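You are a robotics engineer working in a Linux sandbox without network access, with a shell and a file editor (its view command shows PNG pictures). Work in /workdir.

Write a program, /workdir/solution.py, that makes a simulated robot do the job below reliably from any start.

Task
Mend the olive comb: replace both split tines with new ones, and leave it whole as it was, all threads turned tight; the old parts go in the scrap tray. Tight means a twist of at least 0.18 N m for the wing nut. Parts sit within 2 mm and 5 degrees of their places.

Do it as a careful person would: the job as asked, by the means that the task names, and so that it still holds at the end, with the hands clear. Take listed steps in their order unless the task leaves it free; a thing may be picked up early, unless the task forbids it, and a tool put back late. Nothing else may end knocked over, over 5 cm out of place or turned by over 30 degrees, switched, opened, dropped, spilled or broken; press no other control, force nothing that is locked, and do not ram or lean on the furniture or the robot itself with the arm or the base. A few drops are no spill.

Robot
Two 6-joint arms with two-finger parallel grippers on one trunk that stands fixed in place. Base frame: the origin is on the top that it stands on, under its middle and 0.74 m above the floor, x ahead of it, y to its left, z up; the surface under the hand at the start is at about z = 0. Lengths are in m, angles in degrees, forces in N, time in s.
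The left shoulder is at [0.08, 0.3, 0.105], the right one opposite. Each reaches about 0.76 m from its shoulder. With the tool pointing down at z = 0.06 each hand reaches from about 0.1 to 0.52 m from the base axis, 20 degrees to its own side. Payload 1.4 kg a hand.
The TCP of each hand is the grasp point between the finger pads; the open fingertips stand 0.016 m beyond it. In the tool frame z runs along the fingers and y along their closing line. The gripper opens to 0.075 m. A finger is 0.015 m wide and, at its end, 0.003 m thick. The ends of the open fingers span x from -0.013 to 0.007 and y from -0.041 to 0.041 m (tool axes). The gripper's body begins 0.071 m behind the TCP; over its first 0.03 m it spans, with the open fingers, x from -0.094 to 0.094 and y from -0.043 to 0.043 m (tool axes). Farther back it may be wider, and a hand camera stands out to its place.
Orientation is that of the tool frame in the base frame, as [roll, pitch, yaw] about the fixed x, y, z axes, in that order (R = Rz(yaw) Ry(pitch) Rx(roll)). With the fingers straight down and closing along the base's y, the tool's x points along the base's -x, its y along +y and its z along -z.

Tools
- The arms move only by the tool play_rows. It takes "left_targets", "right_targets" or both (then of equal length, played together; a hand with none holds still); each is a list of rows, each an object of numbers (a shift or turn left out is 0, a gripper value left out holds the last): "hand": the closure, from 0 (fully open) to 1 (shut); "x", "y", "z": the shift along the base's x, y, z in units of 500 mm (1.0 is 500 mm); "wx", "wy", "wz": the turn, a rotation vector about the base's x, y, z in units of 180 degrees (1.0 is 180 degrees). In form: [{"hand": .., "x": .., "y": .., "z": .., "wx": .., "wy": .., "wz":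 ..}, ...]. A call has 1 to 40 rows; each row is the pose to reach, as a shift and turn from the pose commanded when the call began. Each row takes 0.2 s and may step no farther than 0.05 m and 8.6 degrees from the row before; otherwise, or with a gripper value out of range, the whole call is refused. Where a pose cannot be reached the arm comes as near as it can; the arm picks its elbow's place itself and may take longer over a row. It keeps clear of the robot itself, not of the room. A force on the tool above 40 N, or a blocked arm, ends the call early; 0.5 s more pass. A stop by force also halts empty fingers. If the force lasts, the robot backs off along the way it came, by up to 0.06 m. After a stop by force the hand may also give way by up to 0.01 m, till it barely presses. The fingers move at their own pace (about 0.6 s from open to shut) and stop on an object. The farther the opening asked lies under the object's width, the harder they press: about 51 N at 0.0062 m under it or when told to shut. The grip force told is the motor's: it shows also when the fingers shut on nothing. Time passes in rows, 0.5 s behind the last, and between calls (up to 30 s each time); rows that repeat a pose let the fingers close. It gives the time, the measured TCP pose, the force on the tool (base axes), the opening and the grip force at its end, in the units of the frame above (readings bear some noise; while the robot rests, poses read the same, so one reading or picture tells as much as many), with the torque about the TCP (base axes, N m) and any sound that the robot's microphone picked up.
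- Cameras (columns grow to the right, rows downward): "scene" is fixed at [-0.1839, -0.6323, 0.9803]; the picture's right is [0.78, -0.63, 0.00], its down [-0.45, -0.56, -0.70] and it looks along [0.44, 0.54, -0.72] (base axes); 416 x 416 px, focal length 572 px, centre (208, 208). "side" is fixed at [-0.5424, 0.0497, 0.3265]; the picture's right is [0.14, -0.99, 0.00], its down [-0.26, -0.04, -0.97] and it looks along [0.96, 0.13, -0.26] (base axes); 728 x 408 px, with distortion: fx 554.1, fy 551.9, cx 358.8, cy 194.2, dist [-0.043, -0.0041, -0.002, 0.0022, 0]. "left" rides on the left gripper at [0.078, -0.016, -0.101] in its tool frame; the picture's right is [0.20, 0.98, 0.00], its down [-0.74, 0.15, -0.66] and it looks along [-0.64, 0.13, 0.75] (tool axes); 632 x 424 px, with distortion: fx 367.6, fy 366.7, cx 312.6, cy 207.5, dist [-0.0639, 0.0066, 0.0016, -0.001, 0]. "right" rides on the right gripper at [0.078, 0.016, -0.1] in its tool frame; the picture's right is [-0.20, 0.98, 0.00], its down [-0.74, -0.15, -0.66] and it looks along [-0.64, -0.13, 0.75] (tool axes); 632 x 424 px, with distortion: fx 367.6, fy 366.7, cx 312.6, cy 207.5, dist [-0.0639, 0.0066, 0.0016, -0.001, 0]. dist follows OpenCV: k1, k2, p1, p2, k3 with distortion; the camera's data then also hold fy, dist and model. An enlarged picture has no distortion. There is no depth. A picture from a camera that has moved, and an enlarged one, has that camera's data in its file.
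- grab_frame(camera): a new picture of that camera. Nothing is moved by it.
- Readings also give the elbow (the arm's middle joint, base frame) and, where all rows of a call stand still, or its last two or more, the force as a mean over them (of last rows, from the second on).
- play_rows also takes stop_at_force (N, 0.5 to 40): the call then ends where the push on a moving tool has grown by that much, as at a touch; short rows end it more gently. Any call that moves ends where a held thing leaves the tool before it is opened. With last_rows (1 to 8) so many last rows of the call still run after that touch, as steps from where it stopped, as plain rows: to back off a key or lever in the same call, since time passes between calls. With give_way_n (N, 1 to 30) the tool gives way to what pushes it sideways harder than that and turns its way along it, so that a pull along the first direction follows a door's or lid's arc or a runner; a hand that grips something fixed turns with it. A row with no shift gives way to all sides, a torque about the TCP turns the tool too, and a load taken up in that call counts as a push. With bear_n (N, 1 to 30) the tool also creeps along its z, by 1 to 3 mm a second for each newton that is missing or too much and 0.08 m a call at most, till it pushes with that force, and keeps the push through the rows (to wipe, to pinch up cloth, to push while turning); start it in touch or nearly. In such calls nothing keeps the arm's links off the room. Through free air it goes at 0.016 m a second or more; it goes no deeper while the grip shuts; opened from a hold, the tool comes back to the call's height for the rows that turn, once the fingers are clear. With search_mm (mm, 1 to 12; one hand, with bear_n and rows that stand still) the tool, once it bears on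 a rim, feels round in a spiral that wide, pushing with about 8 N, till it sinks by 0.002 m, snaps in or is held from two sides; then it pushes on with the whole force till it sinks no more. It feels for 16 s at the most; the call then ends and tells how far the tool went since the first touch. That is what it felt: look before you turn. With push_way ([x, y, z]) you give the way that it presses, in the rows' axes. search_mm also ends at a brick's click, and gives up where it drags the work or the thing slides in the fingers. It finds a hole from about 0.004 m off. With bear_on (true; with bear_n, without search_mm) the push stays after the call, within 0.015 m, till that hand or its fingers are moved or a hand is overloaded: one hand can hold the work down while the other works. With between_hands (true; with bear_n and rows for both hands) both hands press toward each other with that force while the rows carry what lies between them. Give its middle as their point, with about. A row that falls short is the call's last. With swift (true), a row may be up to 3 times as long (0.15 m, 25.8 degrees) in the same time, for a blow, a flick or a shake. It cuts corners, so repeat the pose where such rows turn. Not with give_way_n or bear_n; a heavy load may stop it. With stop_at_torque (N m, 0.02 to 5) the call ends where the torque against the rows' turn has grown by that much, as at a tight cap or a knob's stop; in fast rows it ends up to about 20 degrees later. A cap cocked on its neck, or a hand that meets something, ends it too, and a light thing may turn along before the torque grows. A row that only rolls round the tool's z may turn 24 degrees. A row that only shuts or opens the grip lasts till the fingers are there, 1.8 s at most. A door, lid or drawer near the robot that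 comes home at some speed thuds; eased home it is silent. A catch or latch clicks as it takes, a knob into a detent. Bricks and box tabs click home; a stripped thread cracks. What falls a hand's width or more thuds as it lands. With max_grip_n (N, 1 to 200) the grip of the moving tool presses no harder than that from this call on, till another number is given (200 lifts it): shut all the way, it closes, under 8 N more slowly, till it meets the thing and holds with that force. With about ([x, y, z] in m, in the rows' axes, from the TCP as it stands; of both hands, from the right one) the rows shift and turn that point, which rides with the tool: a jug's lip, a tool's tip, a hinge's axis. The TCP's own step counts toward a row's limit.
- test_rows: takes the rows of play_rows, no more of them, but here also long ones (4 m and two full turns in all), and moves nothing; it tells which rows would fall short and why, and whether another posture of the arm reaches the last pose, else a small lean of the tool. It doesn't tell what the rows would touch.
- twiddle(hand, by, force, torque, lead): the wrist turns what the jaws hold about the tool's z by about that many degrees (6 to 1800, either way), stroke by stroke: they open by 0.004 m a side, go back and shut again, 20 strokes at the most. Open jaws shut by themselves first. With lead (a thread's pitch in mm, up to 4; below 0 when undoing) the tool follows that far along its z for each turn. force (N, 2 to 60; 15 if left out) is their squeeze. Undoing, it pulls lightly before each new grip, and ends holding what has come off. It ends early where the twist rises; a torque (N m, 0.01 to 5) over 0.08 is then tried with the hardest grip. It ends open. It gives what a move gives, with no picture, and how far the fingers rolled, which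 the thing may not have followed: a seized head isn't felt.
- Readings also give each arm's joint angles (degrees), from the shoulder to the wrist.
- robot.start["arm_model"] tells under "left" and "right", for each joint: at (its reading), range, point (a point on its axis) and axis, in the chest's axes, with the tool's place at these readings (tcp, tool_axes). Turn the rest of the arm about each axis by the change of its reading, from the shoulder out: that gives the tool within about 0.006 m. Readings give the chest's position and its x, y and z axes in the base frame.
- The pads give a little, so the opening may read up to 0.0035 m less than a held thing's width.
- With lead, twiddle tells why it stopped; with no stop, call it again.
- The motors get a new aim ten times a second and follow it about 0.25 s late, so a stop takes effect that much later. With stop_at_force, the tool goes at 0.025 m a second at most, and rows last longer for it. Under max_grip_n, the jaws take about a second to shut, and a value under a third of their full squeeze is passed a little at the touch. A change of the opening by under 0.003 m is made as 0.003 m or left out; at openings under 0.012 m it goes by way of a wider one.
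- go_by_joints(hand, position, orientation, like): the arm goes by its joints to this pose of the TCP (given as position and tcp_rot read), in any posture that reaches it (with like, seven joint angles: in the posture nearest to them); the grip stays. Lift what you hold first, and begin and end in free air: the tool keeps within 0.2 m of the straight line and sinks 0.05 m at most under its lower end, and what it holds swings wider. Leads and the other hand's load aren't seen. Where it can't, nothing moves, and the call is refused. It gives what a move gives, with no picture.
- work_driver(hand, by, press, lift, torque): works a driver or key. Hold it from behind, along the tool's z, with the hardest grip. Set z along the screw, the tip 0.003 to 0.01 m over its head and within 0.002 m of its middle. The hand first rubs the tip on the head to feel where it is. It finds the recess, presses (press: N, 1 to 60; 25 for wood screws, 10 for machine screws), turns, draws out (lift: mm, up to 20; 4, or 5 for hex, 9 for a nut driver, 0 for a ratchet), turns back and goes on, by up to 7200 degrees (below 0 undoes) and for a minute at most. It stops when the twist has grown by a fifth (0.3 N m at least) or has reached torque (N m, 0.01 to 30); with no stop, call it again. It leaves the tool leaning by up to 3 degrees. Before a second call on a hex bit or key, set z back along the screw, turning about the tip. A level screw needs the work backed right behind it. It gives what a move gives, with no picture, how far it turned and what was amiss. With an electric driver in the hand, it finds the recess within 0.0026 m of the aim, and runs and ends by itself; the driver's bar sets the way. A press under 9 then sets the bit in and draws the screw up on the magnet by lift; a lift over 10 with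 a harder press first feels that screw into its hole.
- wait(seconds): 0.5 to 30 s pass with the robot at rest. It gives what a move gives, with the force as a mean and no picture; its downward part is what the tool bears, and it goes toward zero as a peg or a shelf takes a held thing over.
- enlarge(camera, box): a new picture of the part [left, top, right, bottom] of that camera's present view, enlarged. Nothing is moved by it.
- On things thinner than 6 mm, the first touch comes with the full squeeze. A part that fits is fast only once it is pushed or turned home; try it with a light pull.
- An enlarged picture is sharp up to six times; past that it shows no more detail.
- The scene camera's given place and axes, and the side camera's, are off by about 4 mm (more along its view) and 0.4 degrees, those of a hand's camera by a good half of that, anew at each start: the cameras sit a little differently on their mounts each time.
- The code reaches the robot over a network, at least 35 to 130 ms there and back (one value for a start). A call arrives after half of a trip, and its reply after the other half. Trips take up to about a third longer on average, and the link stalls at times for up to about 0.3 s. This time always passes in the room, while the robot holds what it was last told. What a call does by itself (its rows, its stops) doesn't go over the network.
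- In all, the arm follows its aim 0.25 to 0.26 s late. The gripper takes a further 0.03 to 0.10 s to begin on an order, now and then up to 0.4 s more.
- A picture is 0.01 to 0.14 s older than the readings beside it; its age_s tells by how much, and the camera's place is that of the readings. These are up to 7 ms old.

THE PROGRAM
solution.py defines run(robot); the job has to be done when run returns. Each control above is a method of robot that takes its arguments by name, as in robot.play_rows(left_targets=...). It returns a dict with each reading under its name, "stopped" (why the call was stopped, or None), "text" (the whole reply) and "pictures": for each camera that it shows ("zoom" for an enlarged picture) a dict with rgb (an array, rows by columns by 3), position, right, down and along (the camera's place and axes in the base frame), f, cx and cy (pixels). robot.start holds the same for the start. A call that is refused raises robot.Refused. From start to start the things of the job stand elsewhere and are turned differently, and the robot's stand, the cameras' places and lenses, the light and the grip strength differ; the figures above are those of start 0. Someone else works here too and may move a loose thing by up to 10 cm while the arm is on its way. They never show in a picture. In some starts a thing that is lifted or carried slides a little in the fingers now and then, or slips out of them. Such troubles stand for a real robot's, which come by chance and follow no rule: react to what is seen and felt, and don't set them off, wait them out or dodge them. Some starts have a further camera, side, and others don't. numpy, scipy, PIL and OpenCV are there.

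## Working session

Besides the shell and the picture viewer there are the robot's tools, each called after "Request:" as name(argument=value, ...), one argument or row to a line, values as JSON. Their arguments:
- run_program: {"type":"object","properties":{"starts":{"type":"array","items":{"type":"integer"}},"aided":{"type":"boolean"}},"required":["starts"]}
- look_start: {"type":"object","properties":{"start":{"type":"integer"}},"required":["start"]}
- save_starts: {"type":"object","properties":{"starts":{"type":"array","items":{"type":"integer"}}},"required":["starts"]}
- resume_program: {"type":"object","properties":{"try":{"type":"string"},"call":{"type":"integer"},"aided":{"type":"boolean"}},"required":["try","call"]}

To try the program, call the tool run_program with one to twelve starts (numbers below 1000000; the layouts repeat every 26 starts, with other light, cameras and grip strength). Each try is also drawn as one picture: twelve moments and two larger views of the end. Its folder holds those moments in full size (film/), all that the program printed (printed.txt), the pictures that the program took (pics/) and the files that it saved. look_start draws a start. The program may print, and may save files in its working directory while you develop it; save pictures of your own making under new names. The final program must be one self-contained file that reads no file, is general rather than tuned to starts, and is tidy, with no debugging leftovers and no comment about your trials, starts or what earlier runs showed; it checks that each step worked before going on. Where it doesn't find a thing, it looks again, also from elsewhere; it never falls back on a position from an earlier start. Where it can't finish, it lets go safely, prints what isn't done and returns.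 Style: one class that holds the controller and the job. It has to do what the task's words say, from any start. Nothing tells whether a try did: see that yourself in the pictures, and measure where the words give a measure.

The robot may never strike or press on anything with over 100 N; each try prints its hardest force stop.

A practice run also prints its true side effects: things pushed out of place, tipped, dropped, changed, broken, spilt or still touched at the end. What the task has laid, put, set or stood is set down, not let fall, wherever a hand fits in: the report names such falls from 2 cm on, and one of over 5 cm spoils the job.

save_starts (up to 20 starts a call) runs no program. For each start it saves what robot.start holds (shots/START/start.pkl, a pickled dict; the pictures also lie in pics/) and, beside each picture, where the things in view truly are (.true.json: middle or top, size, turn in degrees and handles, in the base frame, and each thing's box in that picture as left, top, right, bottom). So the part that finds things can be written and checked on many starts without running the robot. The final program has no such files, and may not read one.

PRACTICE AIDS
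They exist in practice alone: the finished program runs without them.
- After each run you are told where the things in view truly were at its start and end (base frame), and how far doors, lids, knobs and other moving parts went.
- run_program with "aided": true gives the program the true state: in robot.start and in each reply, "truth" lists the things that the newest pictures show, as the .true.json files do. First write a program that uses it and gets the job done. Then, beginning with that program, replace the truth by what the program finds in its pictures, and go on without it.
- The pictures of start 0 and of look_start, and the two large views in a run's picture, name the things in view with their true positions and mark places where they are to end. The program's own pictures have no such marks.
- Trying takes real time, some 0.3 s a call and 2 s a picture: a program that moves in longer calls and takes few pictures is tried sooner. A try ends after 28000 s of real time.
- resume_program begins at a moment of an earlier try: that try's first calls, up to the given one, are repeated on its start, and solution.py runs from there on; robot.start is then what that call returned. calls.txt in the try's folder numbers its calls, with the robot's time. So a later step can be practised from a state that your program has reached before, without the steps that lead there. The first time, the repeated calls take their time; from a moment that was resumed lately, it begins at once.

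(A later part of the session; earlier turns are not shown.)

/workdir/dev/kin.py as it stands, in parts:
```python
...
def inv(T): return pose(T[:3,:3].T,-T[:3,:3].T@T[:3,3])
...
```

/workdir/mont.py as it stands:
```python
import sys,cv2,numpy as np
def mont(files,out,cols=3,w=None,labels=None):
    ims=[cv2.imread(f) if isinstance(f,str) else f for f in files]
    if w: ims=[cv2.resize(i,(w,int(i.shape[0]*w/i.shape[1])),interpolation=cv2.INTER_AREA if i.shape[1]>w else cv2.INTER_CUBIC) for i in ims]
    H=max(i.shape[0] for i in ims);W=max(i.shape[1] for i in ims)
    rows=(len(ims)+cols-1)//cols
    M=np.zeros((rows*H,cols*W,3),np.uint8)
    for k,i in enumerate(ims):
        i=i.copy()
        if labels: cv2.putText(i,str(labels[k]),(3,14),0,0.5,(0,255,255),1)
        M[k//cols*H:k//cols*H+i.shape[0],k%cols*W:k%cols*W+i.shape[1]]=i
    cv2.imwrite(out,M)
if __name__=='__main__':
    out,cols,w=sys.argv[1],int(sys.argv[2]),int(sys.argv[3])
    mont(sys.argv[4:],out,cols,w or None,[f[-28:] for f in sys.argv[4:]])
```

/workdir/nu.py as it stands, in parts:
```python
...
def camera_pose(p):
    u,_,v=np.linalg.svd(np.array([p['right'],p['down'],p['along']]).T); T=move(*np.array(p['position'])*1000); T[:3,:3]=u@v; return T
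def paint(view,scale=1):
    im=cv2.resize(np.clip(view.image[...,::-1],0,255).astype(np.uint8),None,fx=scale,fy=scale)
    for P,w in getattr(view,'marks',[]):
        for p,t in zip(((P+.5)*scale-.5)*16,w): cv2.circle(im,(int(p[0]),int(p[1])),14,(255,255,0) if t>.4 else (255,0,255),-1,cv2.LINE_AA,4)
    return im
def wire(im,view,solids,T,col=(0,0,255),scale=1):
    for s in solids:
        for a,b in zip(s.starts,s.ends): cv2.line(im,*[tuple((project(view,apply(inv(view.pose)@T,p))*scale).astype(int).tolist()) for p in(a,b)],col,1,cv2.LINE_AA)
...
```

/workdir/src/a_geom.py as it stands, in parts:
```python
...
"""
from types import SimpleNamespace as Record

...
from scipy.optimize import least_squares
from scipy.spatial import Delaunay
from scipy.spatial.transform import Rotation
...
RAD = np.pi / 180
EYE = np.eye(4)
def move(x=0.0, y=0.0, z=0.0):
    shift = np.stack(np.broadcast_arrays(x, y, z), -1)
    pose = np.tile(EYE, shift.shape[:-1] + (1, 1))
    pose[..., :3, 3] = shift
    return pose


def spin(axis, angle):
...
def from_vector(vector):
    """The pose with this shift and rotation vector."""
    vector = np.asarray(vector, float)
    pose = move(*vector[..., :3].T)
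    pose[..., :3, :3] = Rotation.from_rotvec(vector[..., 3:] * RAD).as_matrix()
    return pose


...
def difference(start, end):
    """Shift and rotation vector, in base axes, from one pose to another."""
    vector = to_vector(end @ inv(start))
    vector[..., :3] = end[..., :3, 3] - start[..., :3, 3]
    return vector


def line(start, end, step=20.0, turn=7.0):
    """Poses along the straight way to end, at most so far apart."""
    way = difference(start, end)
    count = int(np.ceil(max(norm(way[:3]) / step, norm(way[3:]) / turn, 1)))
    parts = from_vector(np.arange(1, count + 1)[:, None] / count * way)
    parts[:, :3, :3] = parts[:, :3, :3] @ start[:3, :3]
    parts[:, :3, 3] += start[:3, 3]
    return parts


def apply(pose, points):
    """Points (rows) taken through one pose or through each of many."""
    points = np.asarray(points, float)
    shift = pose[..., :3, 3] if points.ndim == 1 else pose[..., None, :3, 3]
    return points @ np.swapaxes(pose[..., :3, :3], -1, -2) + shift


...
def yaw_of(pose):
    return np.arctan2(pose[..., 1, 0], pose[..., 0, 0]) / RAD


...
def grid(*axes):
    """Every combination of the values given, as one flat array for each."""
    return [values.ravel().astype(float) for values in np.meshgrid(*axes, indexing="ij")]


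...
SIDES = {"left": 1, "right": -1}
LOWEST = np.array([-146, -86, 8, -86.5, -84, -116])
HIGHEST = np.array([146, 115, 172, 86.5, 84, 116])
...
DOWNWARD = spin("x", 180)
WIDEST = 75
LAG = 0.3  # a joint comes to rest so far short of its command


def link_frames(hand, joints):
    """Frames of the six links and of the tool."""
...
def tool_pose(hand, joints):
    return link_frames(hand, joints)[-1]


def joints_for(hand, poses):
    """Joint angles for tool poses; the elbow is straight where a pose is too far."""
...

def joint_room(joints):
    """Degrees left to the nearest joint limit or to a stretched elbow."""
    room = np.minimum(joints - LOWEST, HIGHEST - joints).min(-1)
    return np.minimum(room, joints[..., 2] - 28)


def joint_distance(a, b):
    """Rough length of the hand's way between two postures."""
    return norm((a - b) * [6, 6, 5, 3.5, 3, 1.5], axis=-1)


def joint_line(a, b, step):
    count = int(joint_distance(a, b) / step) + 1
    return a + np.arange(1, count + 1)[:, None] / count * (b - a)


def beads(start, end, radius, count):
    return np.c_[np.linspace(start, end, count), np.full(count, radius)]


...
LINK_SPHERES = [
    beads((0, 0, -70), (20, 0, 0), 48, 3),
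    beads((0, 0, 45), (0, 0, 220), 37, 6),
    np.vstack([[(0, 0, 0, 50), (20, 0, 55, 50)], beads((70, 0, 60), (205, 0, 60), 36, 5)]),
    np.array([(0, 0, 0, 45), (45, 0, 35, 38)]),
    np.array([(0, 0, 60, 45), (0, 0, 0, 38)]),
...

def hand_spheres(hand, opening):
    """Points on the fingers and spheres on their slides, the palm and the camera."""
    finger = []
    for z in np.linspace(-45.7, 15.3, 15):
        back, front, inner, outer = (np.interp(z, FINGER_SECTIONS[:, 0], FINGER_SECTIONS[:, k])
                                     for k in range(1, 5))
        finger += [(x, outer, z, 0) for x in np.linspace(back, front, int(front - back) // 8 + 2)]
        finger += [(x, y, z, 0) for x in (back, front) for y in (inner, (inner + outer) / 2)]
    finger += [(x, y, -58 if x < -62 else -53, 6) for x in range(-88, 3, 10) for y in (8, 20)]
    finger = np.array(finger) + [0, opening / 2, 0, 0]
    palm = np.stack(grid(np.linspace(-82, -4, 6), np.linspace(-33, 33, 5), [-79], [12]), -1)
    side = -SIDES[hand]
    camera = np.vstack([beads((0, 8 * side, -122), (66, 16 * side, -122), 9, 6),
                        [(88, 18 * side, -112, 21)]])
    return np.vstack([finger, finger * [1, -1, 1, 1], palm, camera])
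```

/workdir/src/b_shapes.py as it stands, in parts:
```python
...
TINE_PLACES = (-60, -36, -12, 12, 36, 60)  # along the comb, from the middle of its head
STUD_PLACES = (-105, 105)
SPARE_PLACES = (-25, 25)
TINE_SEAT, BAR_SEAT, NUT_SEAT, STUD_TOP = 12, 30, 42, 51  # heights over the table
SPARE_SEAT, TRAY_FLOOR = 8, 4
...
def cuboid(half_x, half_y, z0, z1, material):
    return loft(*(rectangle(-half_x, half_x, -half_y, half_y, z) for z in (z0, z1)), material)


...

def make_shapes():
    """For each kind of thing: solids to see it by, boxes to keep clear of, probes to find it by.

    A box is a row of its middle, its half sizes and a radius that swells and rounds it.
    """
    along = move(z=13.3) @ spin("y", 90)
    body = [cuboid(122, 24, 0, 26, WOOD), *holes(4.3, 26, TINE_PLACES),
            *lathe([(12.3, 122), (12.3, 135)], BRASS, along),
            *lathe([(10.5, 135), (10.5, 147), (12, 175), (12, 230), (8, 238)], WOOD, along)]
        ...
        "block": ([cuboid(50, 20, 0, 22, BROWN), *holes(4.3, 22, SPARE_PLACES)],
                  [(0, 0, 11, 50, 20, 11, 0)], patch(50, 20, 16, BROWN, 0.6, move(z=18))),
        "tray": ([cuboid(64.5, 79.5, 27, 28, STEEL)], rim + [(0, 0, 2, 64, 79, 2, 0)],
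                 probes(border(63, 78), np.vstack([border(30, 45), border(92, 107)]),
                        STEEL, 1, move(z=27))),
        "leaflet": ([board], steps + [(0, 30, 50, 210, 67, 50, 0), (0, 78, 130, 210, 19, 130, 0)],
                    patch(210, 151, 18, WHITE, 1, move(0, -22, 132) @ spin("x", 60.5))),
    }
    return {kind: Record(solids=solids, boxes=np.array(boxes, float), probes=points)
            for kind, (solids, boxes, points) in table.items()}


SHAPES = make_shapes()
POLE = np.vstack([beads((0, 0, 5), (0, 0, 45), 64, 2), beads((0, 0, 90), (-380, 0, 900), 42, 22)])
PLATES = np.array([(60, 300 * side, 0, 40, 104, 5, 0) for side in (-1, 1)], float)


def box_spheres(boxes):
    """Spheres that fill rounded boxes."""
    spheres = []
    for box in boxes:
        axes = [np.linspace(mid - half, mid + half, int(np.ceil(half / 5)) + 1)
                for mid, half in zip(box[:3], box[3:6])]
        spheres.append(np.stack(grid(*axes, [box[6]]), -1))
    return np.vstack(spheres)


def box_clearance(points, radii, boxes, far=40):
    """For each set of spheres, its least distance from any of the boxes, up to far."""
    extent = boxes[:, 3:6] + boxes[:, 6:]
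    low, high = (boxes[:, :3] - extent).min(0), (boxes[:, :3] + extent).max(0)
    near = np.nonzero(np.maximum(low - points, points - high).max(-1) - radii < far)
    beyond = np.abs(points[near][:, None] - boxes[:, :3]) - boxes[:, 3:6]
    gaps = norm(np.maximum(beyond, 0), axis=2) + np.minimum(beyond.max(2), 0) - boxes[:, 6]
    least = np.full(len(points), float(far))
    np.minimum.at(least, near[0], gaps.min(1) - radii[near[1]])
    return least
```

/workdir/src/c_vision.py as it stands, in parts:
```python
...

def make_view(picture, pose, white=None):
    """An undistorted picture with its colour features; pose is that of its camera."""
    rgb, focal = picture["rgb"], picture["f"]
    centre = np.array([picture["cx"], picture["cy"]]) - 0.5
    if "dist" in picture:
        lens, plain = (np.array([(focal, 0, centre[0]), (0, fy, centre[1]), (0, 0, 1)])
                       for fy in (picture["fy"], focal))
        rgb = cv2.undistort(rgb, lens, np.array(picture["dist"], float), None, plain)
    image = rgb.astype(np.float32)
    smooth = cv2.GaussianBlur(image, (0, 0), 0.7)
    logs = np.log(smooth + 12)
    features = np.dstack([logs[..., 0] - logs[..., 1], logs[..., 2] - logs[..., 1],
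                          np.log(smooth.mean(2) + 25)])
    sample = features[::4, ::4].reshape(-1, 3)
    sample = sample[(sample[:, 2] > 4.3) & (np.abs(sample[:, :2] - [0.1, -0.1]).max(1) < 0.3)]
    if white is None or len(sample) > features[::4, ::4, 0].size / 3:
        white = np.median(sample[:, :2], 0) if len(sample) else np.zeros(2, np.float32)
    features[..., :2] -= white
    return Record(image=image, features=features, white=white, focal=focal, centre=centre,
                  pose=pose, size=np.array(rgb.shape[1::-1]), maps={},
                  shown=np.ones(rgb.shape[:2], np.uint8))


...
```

```bash
cd /workdir && python3 - <<'EOF'
p='src/a_geom.py'; s=open(p).read()
s=s.replace('from types import SimpleNamespace as Record','from functools import lru_cache\nfrom types import SimpleNamespace as Record')
s=s.replace('from scipy.spatial import Delaunay','from scipy.sparse.csgraph import dijkstra\nfrom scipy.spatial import Delaunay')
a=s.index('def line('); b=s.index('def apply(')
s=s[:a]+'''def eased(steps):
    """Shares of a way that is so many steps long, with half a step at either end."""
    count = max(int(np.ceil(steps)), 1)
    return np.minimum((np.arange(count + 1) + 0.5) / count, 1)


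def line(start, end, step=20.0, turn=7.0):
    """Poses along the straight way to end, at most so far apart."""
    way = difference(start, end)
    parts = from_vector(eased(max(norm(way[:3]) / step, norm(way[3:]) / turn))[:, None] * way)
    parts[:, :3, :3] = parts[:, :3, :3] @ start[:3, :3]
    parts[:, :3, 3] += start[:3, 3]
    return parts


def is_near(start, end, shift, turn):
    way = difference(start, end)
    return norm(way[:3]) < shift and norm(way[3:]) < turn


'''+s[b:]
s=s.replace('''LAG = 0.3  # a joint comes to rest so far short of its command
''','''LAG = 0.3  # a joint comes to rest so far short of its command
STIFFNESS = np.array([1.4, 1.4, 1.4, 0.175, 0.175, 0.12])  # N m for a degree
NIP = move(1, 0, 10)  # the point between the fingertips at which parts are held
''')
s=s.replace('''def joint_room(joints):''','''def strain(hand, joints):
    """How far the joints' commands must lead for the tool to press down with one newton."""
    nudged = tool_pose(hand, joints[..., None, :] + 0.01 * np.eye(7, 6)) @ NIP
    return (nudged[..., 6:, 2, 3] - nudged[..., :6, 2, 3]) / (10 * RAD) / STIFFNESS


def grip_pose(height, tilt):
    """The tool holding an upright part at this height, with the camera's side lowered by tilt."""
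    return move(z=height) @ spin("y", tilt) @ DOWNWARD @ inv(NIP)


def joint_room(joints):''')
a=s.index('def joint_line('); b=s.index('def beads(')
s=s[:a]+'''def joint_line(a, b, step):
    steps = max(joint_distance(a, b), 3 * np.abs(b - a)[3:].sum(), 3 * abs((b - a)[1:4].sum()))
    return a + eased(steps / step)[:, None] * (b - a)


'''+s[b:]
s=s.replace('def hand_spheres(hand, opening):','@lru_cache\ndef hand_spheres(hand, opening):')
open(p,'w').write(s)
p='src/c_vision.py'; s=open(p).read()
s=s.replace('''def make_view(''','''def camera_pose(picture):
    pose = move(*np.array(picture["position"]) * 1000)
    left, _, right = np.linalg.svd(np.c_[picture["right"], picture["down"], picture["along"]])
    pose[:3, :3] = left @ right
    return pose


def make_view(''',1)
open(p,'w').write(s)
EOF
cat > src/d_robot.py <<'EOF'


# --------------------------------------------------------------------------------- the robot

NUTS = ("first nut", "second nut")
SPARES = ("first spare", "second spare")
NUT_NIP, NUT_OPENING, NUT_LIFT = 9, 25, 27
# For each kind of part: the turns that leave it looking the same, the ways to hold it, the
# opening to come with, and the width at which the fingers then shut on it.
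TINE_HANDLING = Record(
    turns=spin("z", np.arange(0, 360, 15.0)), opening=21, widths=(7.5, 13.5),
    grips=[grip_pose(height, tilt) for tilt in (10, 20, 0, 30, 40, 50, 65) for height in (40, 45)])
HANDLING = {
    "tine": TINE_HANDLING, "split": TINE_HANDLING,
    "nut": Record(turns=spin("z", np.array([0, 180])), opening=NUT_OPENING, widths=(13.5, 18),
                  grips=[grip_pose(NUT_NIP, tilt) for tilt in (0, 8, 15, 22, 30)]),
    "bar": Record(turns=spin("z", np.array([0, 180])), opening=48, widths=(30, 36),
                  grips=[grip_pose(7, tilt) for tilt in (0, 8, 15, -10, -20)]),
}


class CombMender:
    """Keeps a model of the things on the table, and mends the comb with it.

    A thing's place is given in the frame of its parent: another thing, a hand, or None for the
    table. Its place is None while it has not been found. Steps raise RuntimeError when they fail.
    """

    def __init__(self, robot):
        self.robot, self.state = robot, robot.start
        self.lenses, self.whites = dict(robot.start["pictures"]), {}
        self.rng = np.random.default_rng(0)
        self.arms = {}
        for hand in SIDES:
            mount = inv(self.reading(hand)) @ camera_pose(self.lenses[hand])
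            self.arms[hand] = Record(offsets=np.zeros(6), given_mount=mount, mount=mount,
                                     aim=self.reading(hand), aim_known=False, lead=np.zeros(6),
                                     calibrated=False, parked=False)
        self.room = np.vstack([self.arm_spheres(hand) for hand in SIDES])
        parts = [("leaflet", "leaflet", None, None), ("comb", "body", None, None),
                 ("block", "block", None, None), ("tray", "tray", None, None),
                 ("bar", "bar", "comb", move(z=BAR_SEAT))]
        parts += [(name, "nut", "comb", move(x, 0, NUT_SEAT)) for name, x in zip(NUTS, STUD_PLACES)]
        parts += [(name, "tine", "block", move(x, 0, SPARE_SEAT))
                  for name, x in zip(SPARES, SPARE_PLACES)]
        parts += [(f"tine {number}", "tine", "comb", move(x, 0, TINE_SEAT))
                  for number, x in enumerate(TINE_PLACES, 1)]
        self.things = {name: Record(kind=kind, parent=parent, place=place, doubt=20)
                       for name, kind, parent, place in parts}
        self.orange = {}

    # ---- the model

    def reading(self, hand):
        pose = move(*np.array(self.state[hand + "_position"]) * 1000)
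        pose[:3, :3] = Rotation.from_euler("xyz", self.state[hand + "_tcp_rot"], True).as_matrix()
        return pose

    def joints(self, hand):
        return joints_for(hand, self.reading(hand)) + self.arms[hand].offsets

    def opening(self, hand):
        return self.state[hand + "_gripper_width"] * 1000

    def pose(self, name):
        """Where a thing or a hand's tool is."""
        if name is None:
            return EYE
        if name in SIDES:
            return tool_pose(name, self.joints(name))
        return self.pose(self.things[name].parent) @ self.things[name].place

    def attach(self, name, parent, pose):
        self.things[name].parent, self.things[name].place = parent, inv(self.pose(parent)) @ pose

    def children(self, name):
        return [child for child, thing in self.things.items() if thing.parent == name]

    def family(self, name):
        return [name] + [part for child in self.children(name) for part in self.family(child)]

    def root(self, name):
        parent = None if name in SIDES else self.things[name].parent
        return name if parent is None else self.root(parent)

    def shape(self, name):
        return SHAPES[self.things[name].kind]

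    def known(self):
        """The things that stand somewhere known and are not in a hand."""
        return [name for name in self.things if self.root(name) not in SIDES
                and self.things[self.root(name)].place is not None]

    def corners(self, name):
        points = np.vstack([solid.starts for solid in self.shape(name).solids])
        return apply(self.pose(name), points)

    def spheres(self, hand, joints, opening, loaded=True):
        """Middles and radii of spheres on the arm, with the hand and its load last."""
        load = [self.family(hand)[1:] if loaded else []][0]
        last = [hand_spheres(hand, round(opening))]
        for name in load:
            filling = self.shape(name).spheres
            last.append(np.c_[apply(inv(self.pose(hand)) @ self.pose(name), filling[:, :3]),
                              filling[:, 3]])
        groups = LINK_SPHERES + [np.vstack(last)]
        points = [apply(frame, group[:, :3])
                  for frame, group in zip(link_frames(hand, joints), groups)]
        return np.concatenate(points, -2), np.concatenate([group[:, 3] for group in groups])

    def arm_spheres(self, hand):
        return np.column_stack(self.spheres(hand, self.joints(hand), self.opening(hand), False))

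    # ---- planning

    def gaps(self, points, radii, skip=()):
        """For each set of spheres, its least distance from the things, the pole and the walls."""
        known = self.known()
        least = box_clearance(points, radii, FIXTURES)
        for name in known:
            if name not in skip:
                extra = self.things[name].doubt if name == "leaflet" else 0
                local = apply(inv(self.pose(name)), points)
                least = np.minimum(least, box_clearance(local, radii + extra, self.shape(name).boxes))
        if "leaflet" in known:
            # A wall may stand anywhere behind the leaflet that leaves room for what is known.
            ways = spin("z", yaw_of(self.pose("leaflet")) + np.arange(15, 166, 25))[:, :3, 0].T
            limits = [(self.room[:, :3] @ ways + self.room[:, 3:]).max(0) + 20]
            for name in self.children(None):
                if name in known:
                    slack = 25 if name == "leaflet" else 110
                    limits.append((self.corners(name) @ ways).max(0) + slack)
            beyond = (points @ ways - np.max(limits, 0)).max(2) + radii
            least = np.minimum(least, -beyond.max(1))
        return least

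    def clearance(self, hand, joints, opening, skip=(), loaded=True):
        """For each posture, the arm's least distance from anything."""
        points, radii = self.spheres(hand, joints, opening, loaded)
        base, wrist = len(LINK_SPHERES[0]), sum(map(len, LINK_SPHERES[:4]))
        least = self.gaps(points[:, base:], radii[base:], skip)
        unknown = {"comb", "block"} - set(self.known())
        heights = points[:, wrist:, 2] - radii[wrist:] - (110 if unknown else 0)
        least = np.minimum(least, heights.min(1))
        for frame, boxes in zip(link_frames(hand, joints), OWN_BOXES):
            local = apply(inv(frame), points[:, wrist:])
            least = np.minimum(least, box_clearance(local, radii[wrist:], boxes))
        for other in SIDES:
            if other != hand and self.arms[other].parked:
                boxes = np.insert(self.arm_spheres(other), [3, 3, 3], 0, 1)
                least = np.minimum(least, box_clearance(points, radii + 15, boxes[boxes[:, 6] > 8]))
        return least

    def choose(self, hand, poses, costs, lift, openings, skip=(), need=1.0):
        """Index and cost of the best tool pose that the hand can reach from lift above it."""
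        heights = np.linspace(0, lift, int(lift / 25) + 2) if lift else np.zeros(1)
        joints = joints_for(hand, move(z=heights)[:, None] @ poses)
        room = joint_room(joints).min(0)
        costs = np.where(room > 1.5, costs + 20 / (np.abs(room) + 3), np.inf)
        order, best = np.argsort(costs)[:np.isfinite(costs).sum()], (None, np.inf)
        for first in range(0, min(len(order), 900), 30):
            chunk = order[first:first + 30]
            if costs[chunk[0]] + (3 if first > 60 else 0) > best[1]:
                break
            postures = joints[:, chunk].reshape(-1, 6)
            gaps = np.min([self.clearance(hand, postures, opening, skip, False)
                           for opening in openings], 0).reshape(len(heights), -1).min(0)
            totals = np.where(gaps > need, costs[chunk] + 12 / (np.abs(gaps) + 1), np.inf)
            if totals.min() < best[1]:
                best = chunk[totals.argmin()], totals.min()
        return best

    def route(self, hand, goal, opening):
        """Postures to pass through on a free way to goal."""
        start = self.joints(hand)
        ends = np.array([start, goal])
        at_ends = self.clearance(hand, ends, opening)

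        def free(joints):
            away = joint_distance(joints[:, None], ends)
            need = np.minimum((at_ends - 1.5 + 0.08 * away).min(1), 14)
            return self.clearance(hand, joints, opening) > need

        nodes, checked = ends, {}
        for count in (0, 120, 250, 400):
            if count:
                between = start + self.rng.uniform(-0.3, 1.3, (count, 1)).clip(0, 1) * (goal - start)
                size = self.rng.uniform(0.1, 1, (count, 1))
                shifts = size * self.rng.normal([0, 0, 70], [70, 70, 50], (count, 3))
                tries = joints_for(hand, move(*shifts.T) @ tool_pose(hand, between))
                tries += size ** 2 * self.rng.normal(0, [8, 5, 5, 12, 8, 25], (count, 6))
                tries = tries.clip(LOWEST + 3, HIGHEST - 3)
                tries = tries[joint_room(tries) > 2]
                nodes = np.vstack([nodes, tries[free(tries)]])
            lengths = joint_distance(nodes[:, None], nodes) + 40
            for (i, j), good in checked.items():
                lengths[i, j] = lengths[j, i] = lengths[i, j] if good else np.inf
            for _ in range(60):
                total, before = dijkstra(lengths, indices=0, return_predecessors=True)
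                if not np.isfinite(total[1]):
                    break
                path = [1]
                while path[0]:
                    path.insert(0, before[path[0]])
                for i, j in zip(path, path[1:]):
                    if (i, j) not in checked:
                        checked[i, j] = free(joint_line(nodes[i], nodes[j], 10)).all()
                    if not checked[i, j]:
                        lengths[i, j] = lengths[j, i] = np.inf
                        break
                else:
                    return nodes[path]
        raise RuntimeError(f"no free way for the {hand} arm")

    # ---- moving

    def send(self, hand, aims, openings=None):
        """Command the tool, a row for each pose as the motors would read it."""
        arm = self.arms[hand]
        openings = np.broadcast_to(np.nan if openings is None else openings, len(aims))
        for first in range(0, len(aims), 40):
            chunk = aims[first:first + 40]
            steps = difference(arm.aim, chunk) / [500, 500, 500, 180, 180, 180]
            rows = [dict(zip(("x", "y", "z", "wx", "wy", "wz"), step.tolist())) for step in steps]
            for row, opening in zip(rows, openings[first:]):
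                if np.isfinite(opening):
                    row["hand"] = float(1 - opening / WIDEST)
            strides = difference(np.concatenate([[arm.aim], chunk[:-1]]), chunk)
            swift = bool(norm(strides[:, :3], axis=1).max() > 48
                         or norm(strides[:, 3:], axis=1).max() > 8.4)
            self.state = self.robot.play_rows(**{hand + "_targets": rows}, swift=swift)
            arm.aim, arm.parked = chunk[-1], False
            if self.state["stopped"] or "out of reach" in self.state["text"]:
                arm.aim, arm.aim_known = self.reading(hand), False
                raise RuntimeError(f"the {hand} arm was stopped: {self.state['stopped']}")

    def play(self, hand, way, openings=None, press=0.0):
        """Move through postures, leading each joint by its lag and by what it takes to press."""
        arm, leads = self.arms[hand], []
        for change in np.diff(way, axis=0, prepend=[self.joints(hand)]):
            arm.lead = np.clip(arm.lead + 2 * change, -LAG, LAG)
            leads.append(arm.lead)
        commands = way - arm.offsets + leads + np.reshape(press, (-1, 1)) * strain(hand, way)
        self.send(hand, tool_pose(hand, commands), openings)

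    def restore_aim(self, hand):
        """Make the robot's commanded pose known again, by commanding the one it stands in."""
        arm = self.arms[hand]
        if not arm.aim_known:
            arm.aim, arm.aim_known = self.reading(hand), True
            self.state = self.robot.go_by_joints(
                hand=hand, position=list(self.state[hand + "_position"]),
                orientation=list(self.state[hand + "_tcp_rot"]),
                like=list(self.state[hand + "_joint angles"]))

    def travel(self, hand, pose, opening=None):
        self.restore_aim(hand)
        nodes = self.route(hand, joints_for(hand, pose), max(opening or 0, self.opening(hand)))
        way = [joint_line(a, b, 55) for a, b in zip(nodes, nodes[1:])]
        self.play(hand, np.vstack(way), opening)

    def slide(self, hand, pose, step=20, openings=None):
        self.play(hand, joints_for(hand, line(self.pose(hand), pose, step)), openings)

    def grip(self, hand, opening):
        self.send(hand, self.arms[hand].aim[None], opening)

    def nudge(self, hand, pose):
        """Shift the command by what the joints lack to reach pose."""
        arm, goal = self.arms[hand], joints_for(hand, pose)
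        command = joints_for(hand, arm.aim) + arm.offsets + goal - self.joints(hand)
        self.send(hand, tool_pose(hand, command.clip(goal - 1.2, goal + 1.2) - arm.offsets)[None])

    def settle(self, hand, pose, tolerance):
        for _ in range(4):
            if is_near(self.pose(hand), pose, tolerance, 1):
                break
            self.nudge(hand, pose)

    def park(self, hand, swing=50):
        """Fold the arm up, turned outward by about swing."""
        swings, reaches = grid(np.arange(-60, 81, 10), [210, 250])
        poses = (move(60, 300 * SIDES[hand]) @ spin("z", swings * SIDES[hand]) @ move(reaches)
                 @ spin("z", 180) @ grip_pose(175, 15))
        index, _ = self.choose(hand, poses, np.abs(swings - swing) / 10, 0, [WIDEST], need=20)
        if index is None:
            raise RuntimeError(f"no room to fold the {hand} arm")
        if not is_near(self.pose(hand), poses[index], 20, 10):
            self.travel(hand, poses[index])
        self.arms[hand].parked = True

    def take_up(self, hand):
        """Get the other arm out of the way and this one ready for fine work."""
        for other in SIDES:
            if other != hand and not self.arms[other].parked:
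                self.park(other)
        if not self.arms[hand].calibrated:
            self.calibrate(hand)
EOF
python3 - <<'EOF'
p='/workdir/src/d_robot.py'; s=open(p).read()
s=s.replace("        load = [self.family(hand)[1:] if loaded else []][0]\n","").replace("        for name in load:\n","        for name in self.children(hand) if loaded else ():\n")
s=s.replace('''            last.append(np.c_[apply(inv(self.pose(hand)) @ self.pose(name), filling[:, :3]),
                              filling[:, 3]])''','''            last.append(np.c_[apply(self.things[name].place, filling[:, :3]), filling[:, 3]])''')
open(p,'w').write(s)
p='/workdir/src/b_shapes.py'; s=open(p).read()
a=s.index('def box_spheres'); b=s.index('def box_clearance')
bs=s[a:b]; s=s[:a]+s[b:]
s=s.replace('def make_shapes():',bs+'def make_shapes():')
s=s.replace('''Record(solids=solids, boxes=np.array(boxes, float), probes=points)
''','''Record(solids=solids, boxes=np.array(boxes, float), probes=points,
                         spheres=None if kind == "leaflet" else box_spheres(boxes))
''')
s=s.replace('''PLATES = np.array([(60, 300 * side, 0, 40, 104, 5, 0) for side in (-1, 1)], float)''','''FIXTURES = np.array([(0, 0, 20, 0, 0, 25, 60), (-20, 0, 140, 20, 0, 60, 32),
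                     (-120, 0, 380, 70, 0, 180, 32),
                     (60, 300, 0, 40, 104, 4, 0), (60, -300, 0, 40, 104, 4, 0)], float)
OWN_BOXES = [np.array([(8, 0, -50, 8, 0, 50, 46)]), np.array([(0, 0, 132, 0, 0, 132, 36)])]''')
open(p,'w').write(s)
EOF
cat > t5.py <<'EOF'
from nu import *
ims=[]
for s in (3,6,9,12):
    d=pickle.load(open(f'shots/{s}/start.pkl','rb')); p=d['pictures']['scene']; v=make_view(p,camera_pose(p)); im=paint(v,1.5)
    for y in (-300,300): wire(im,v,[cuboid(36,100,0,4,0)],move(60,y),scale=1.5)
    ims.append(im)
mont(ims,'v/a.png',4,450)
EOF
sed -i '/^def camera_pose/,+1d' nu.py; python3 t5.py
```

```text
(no output)
```

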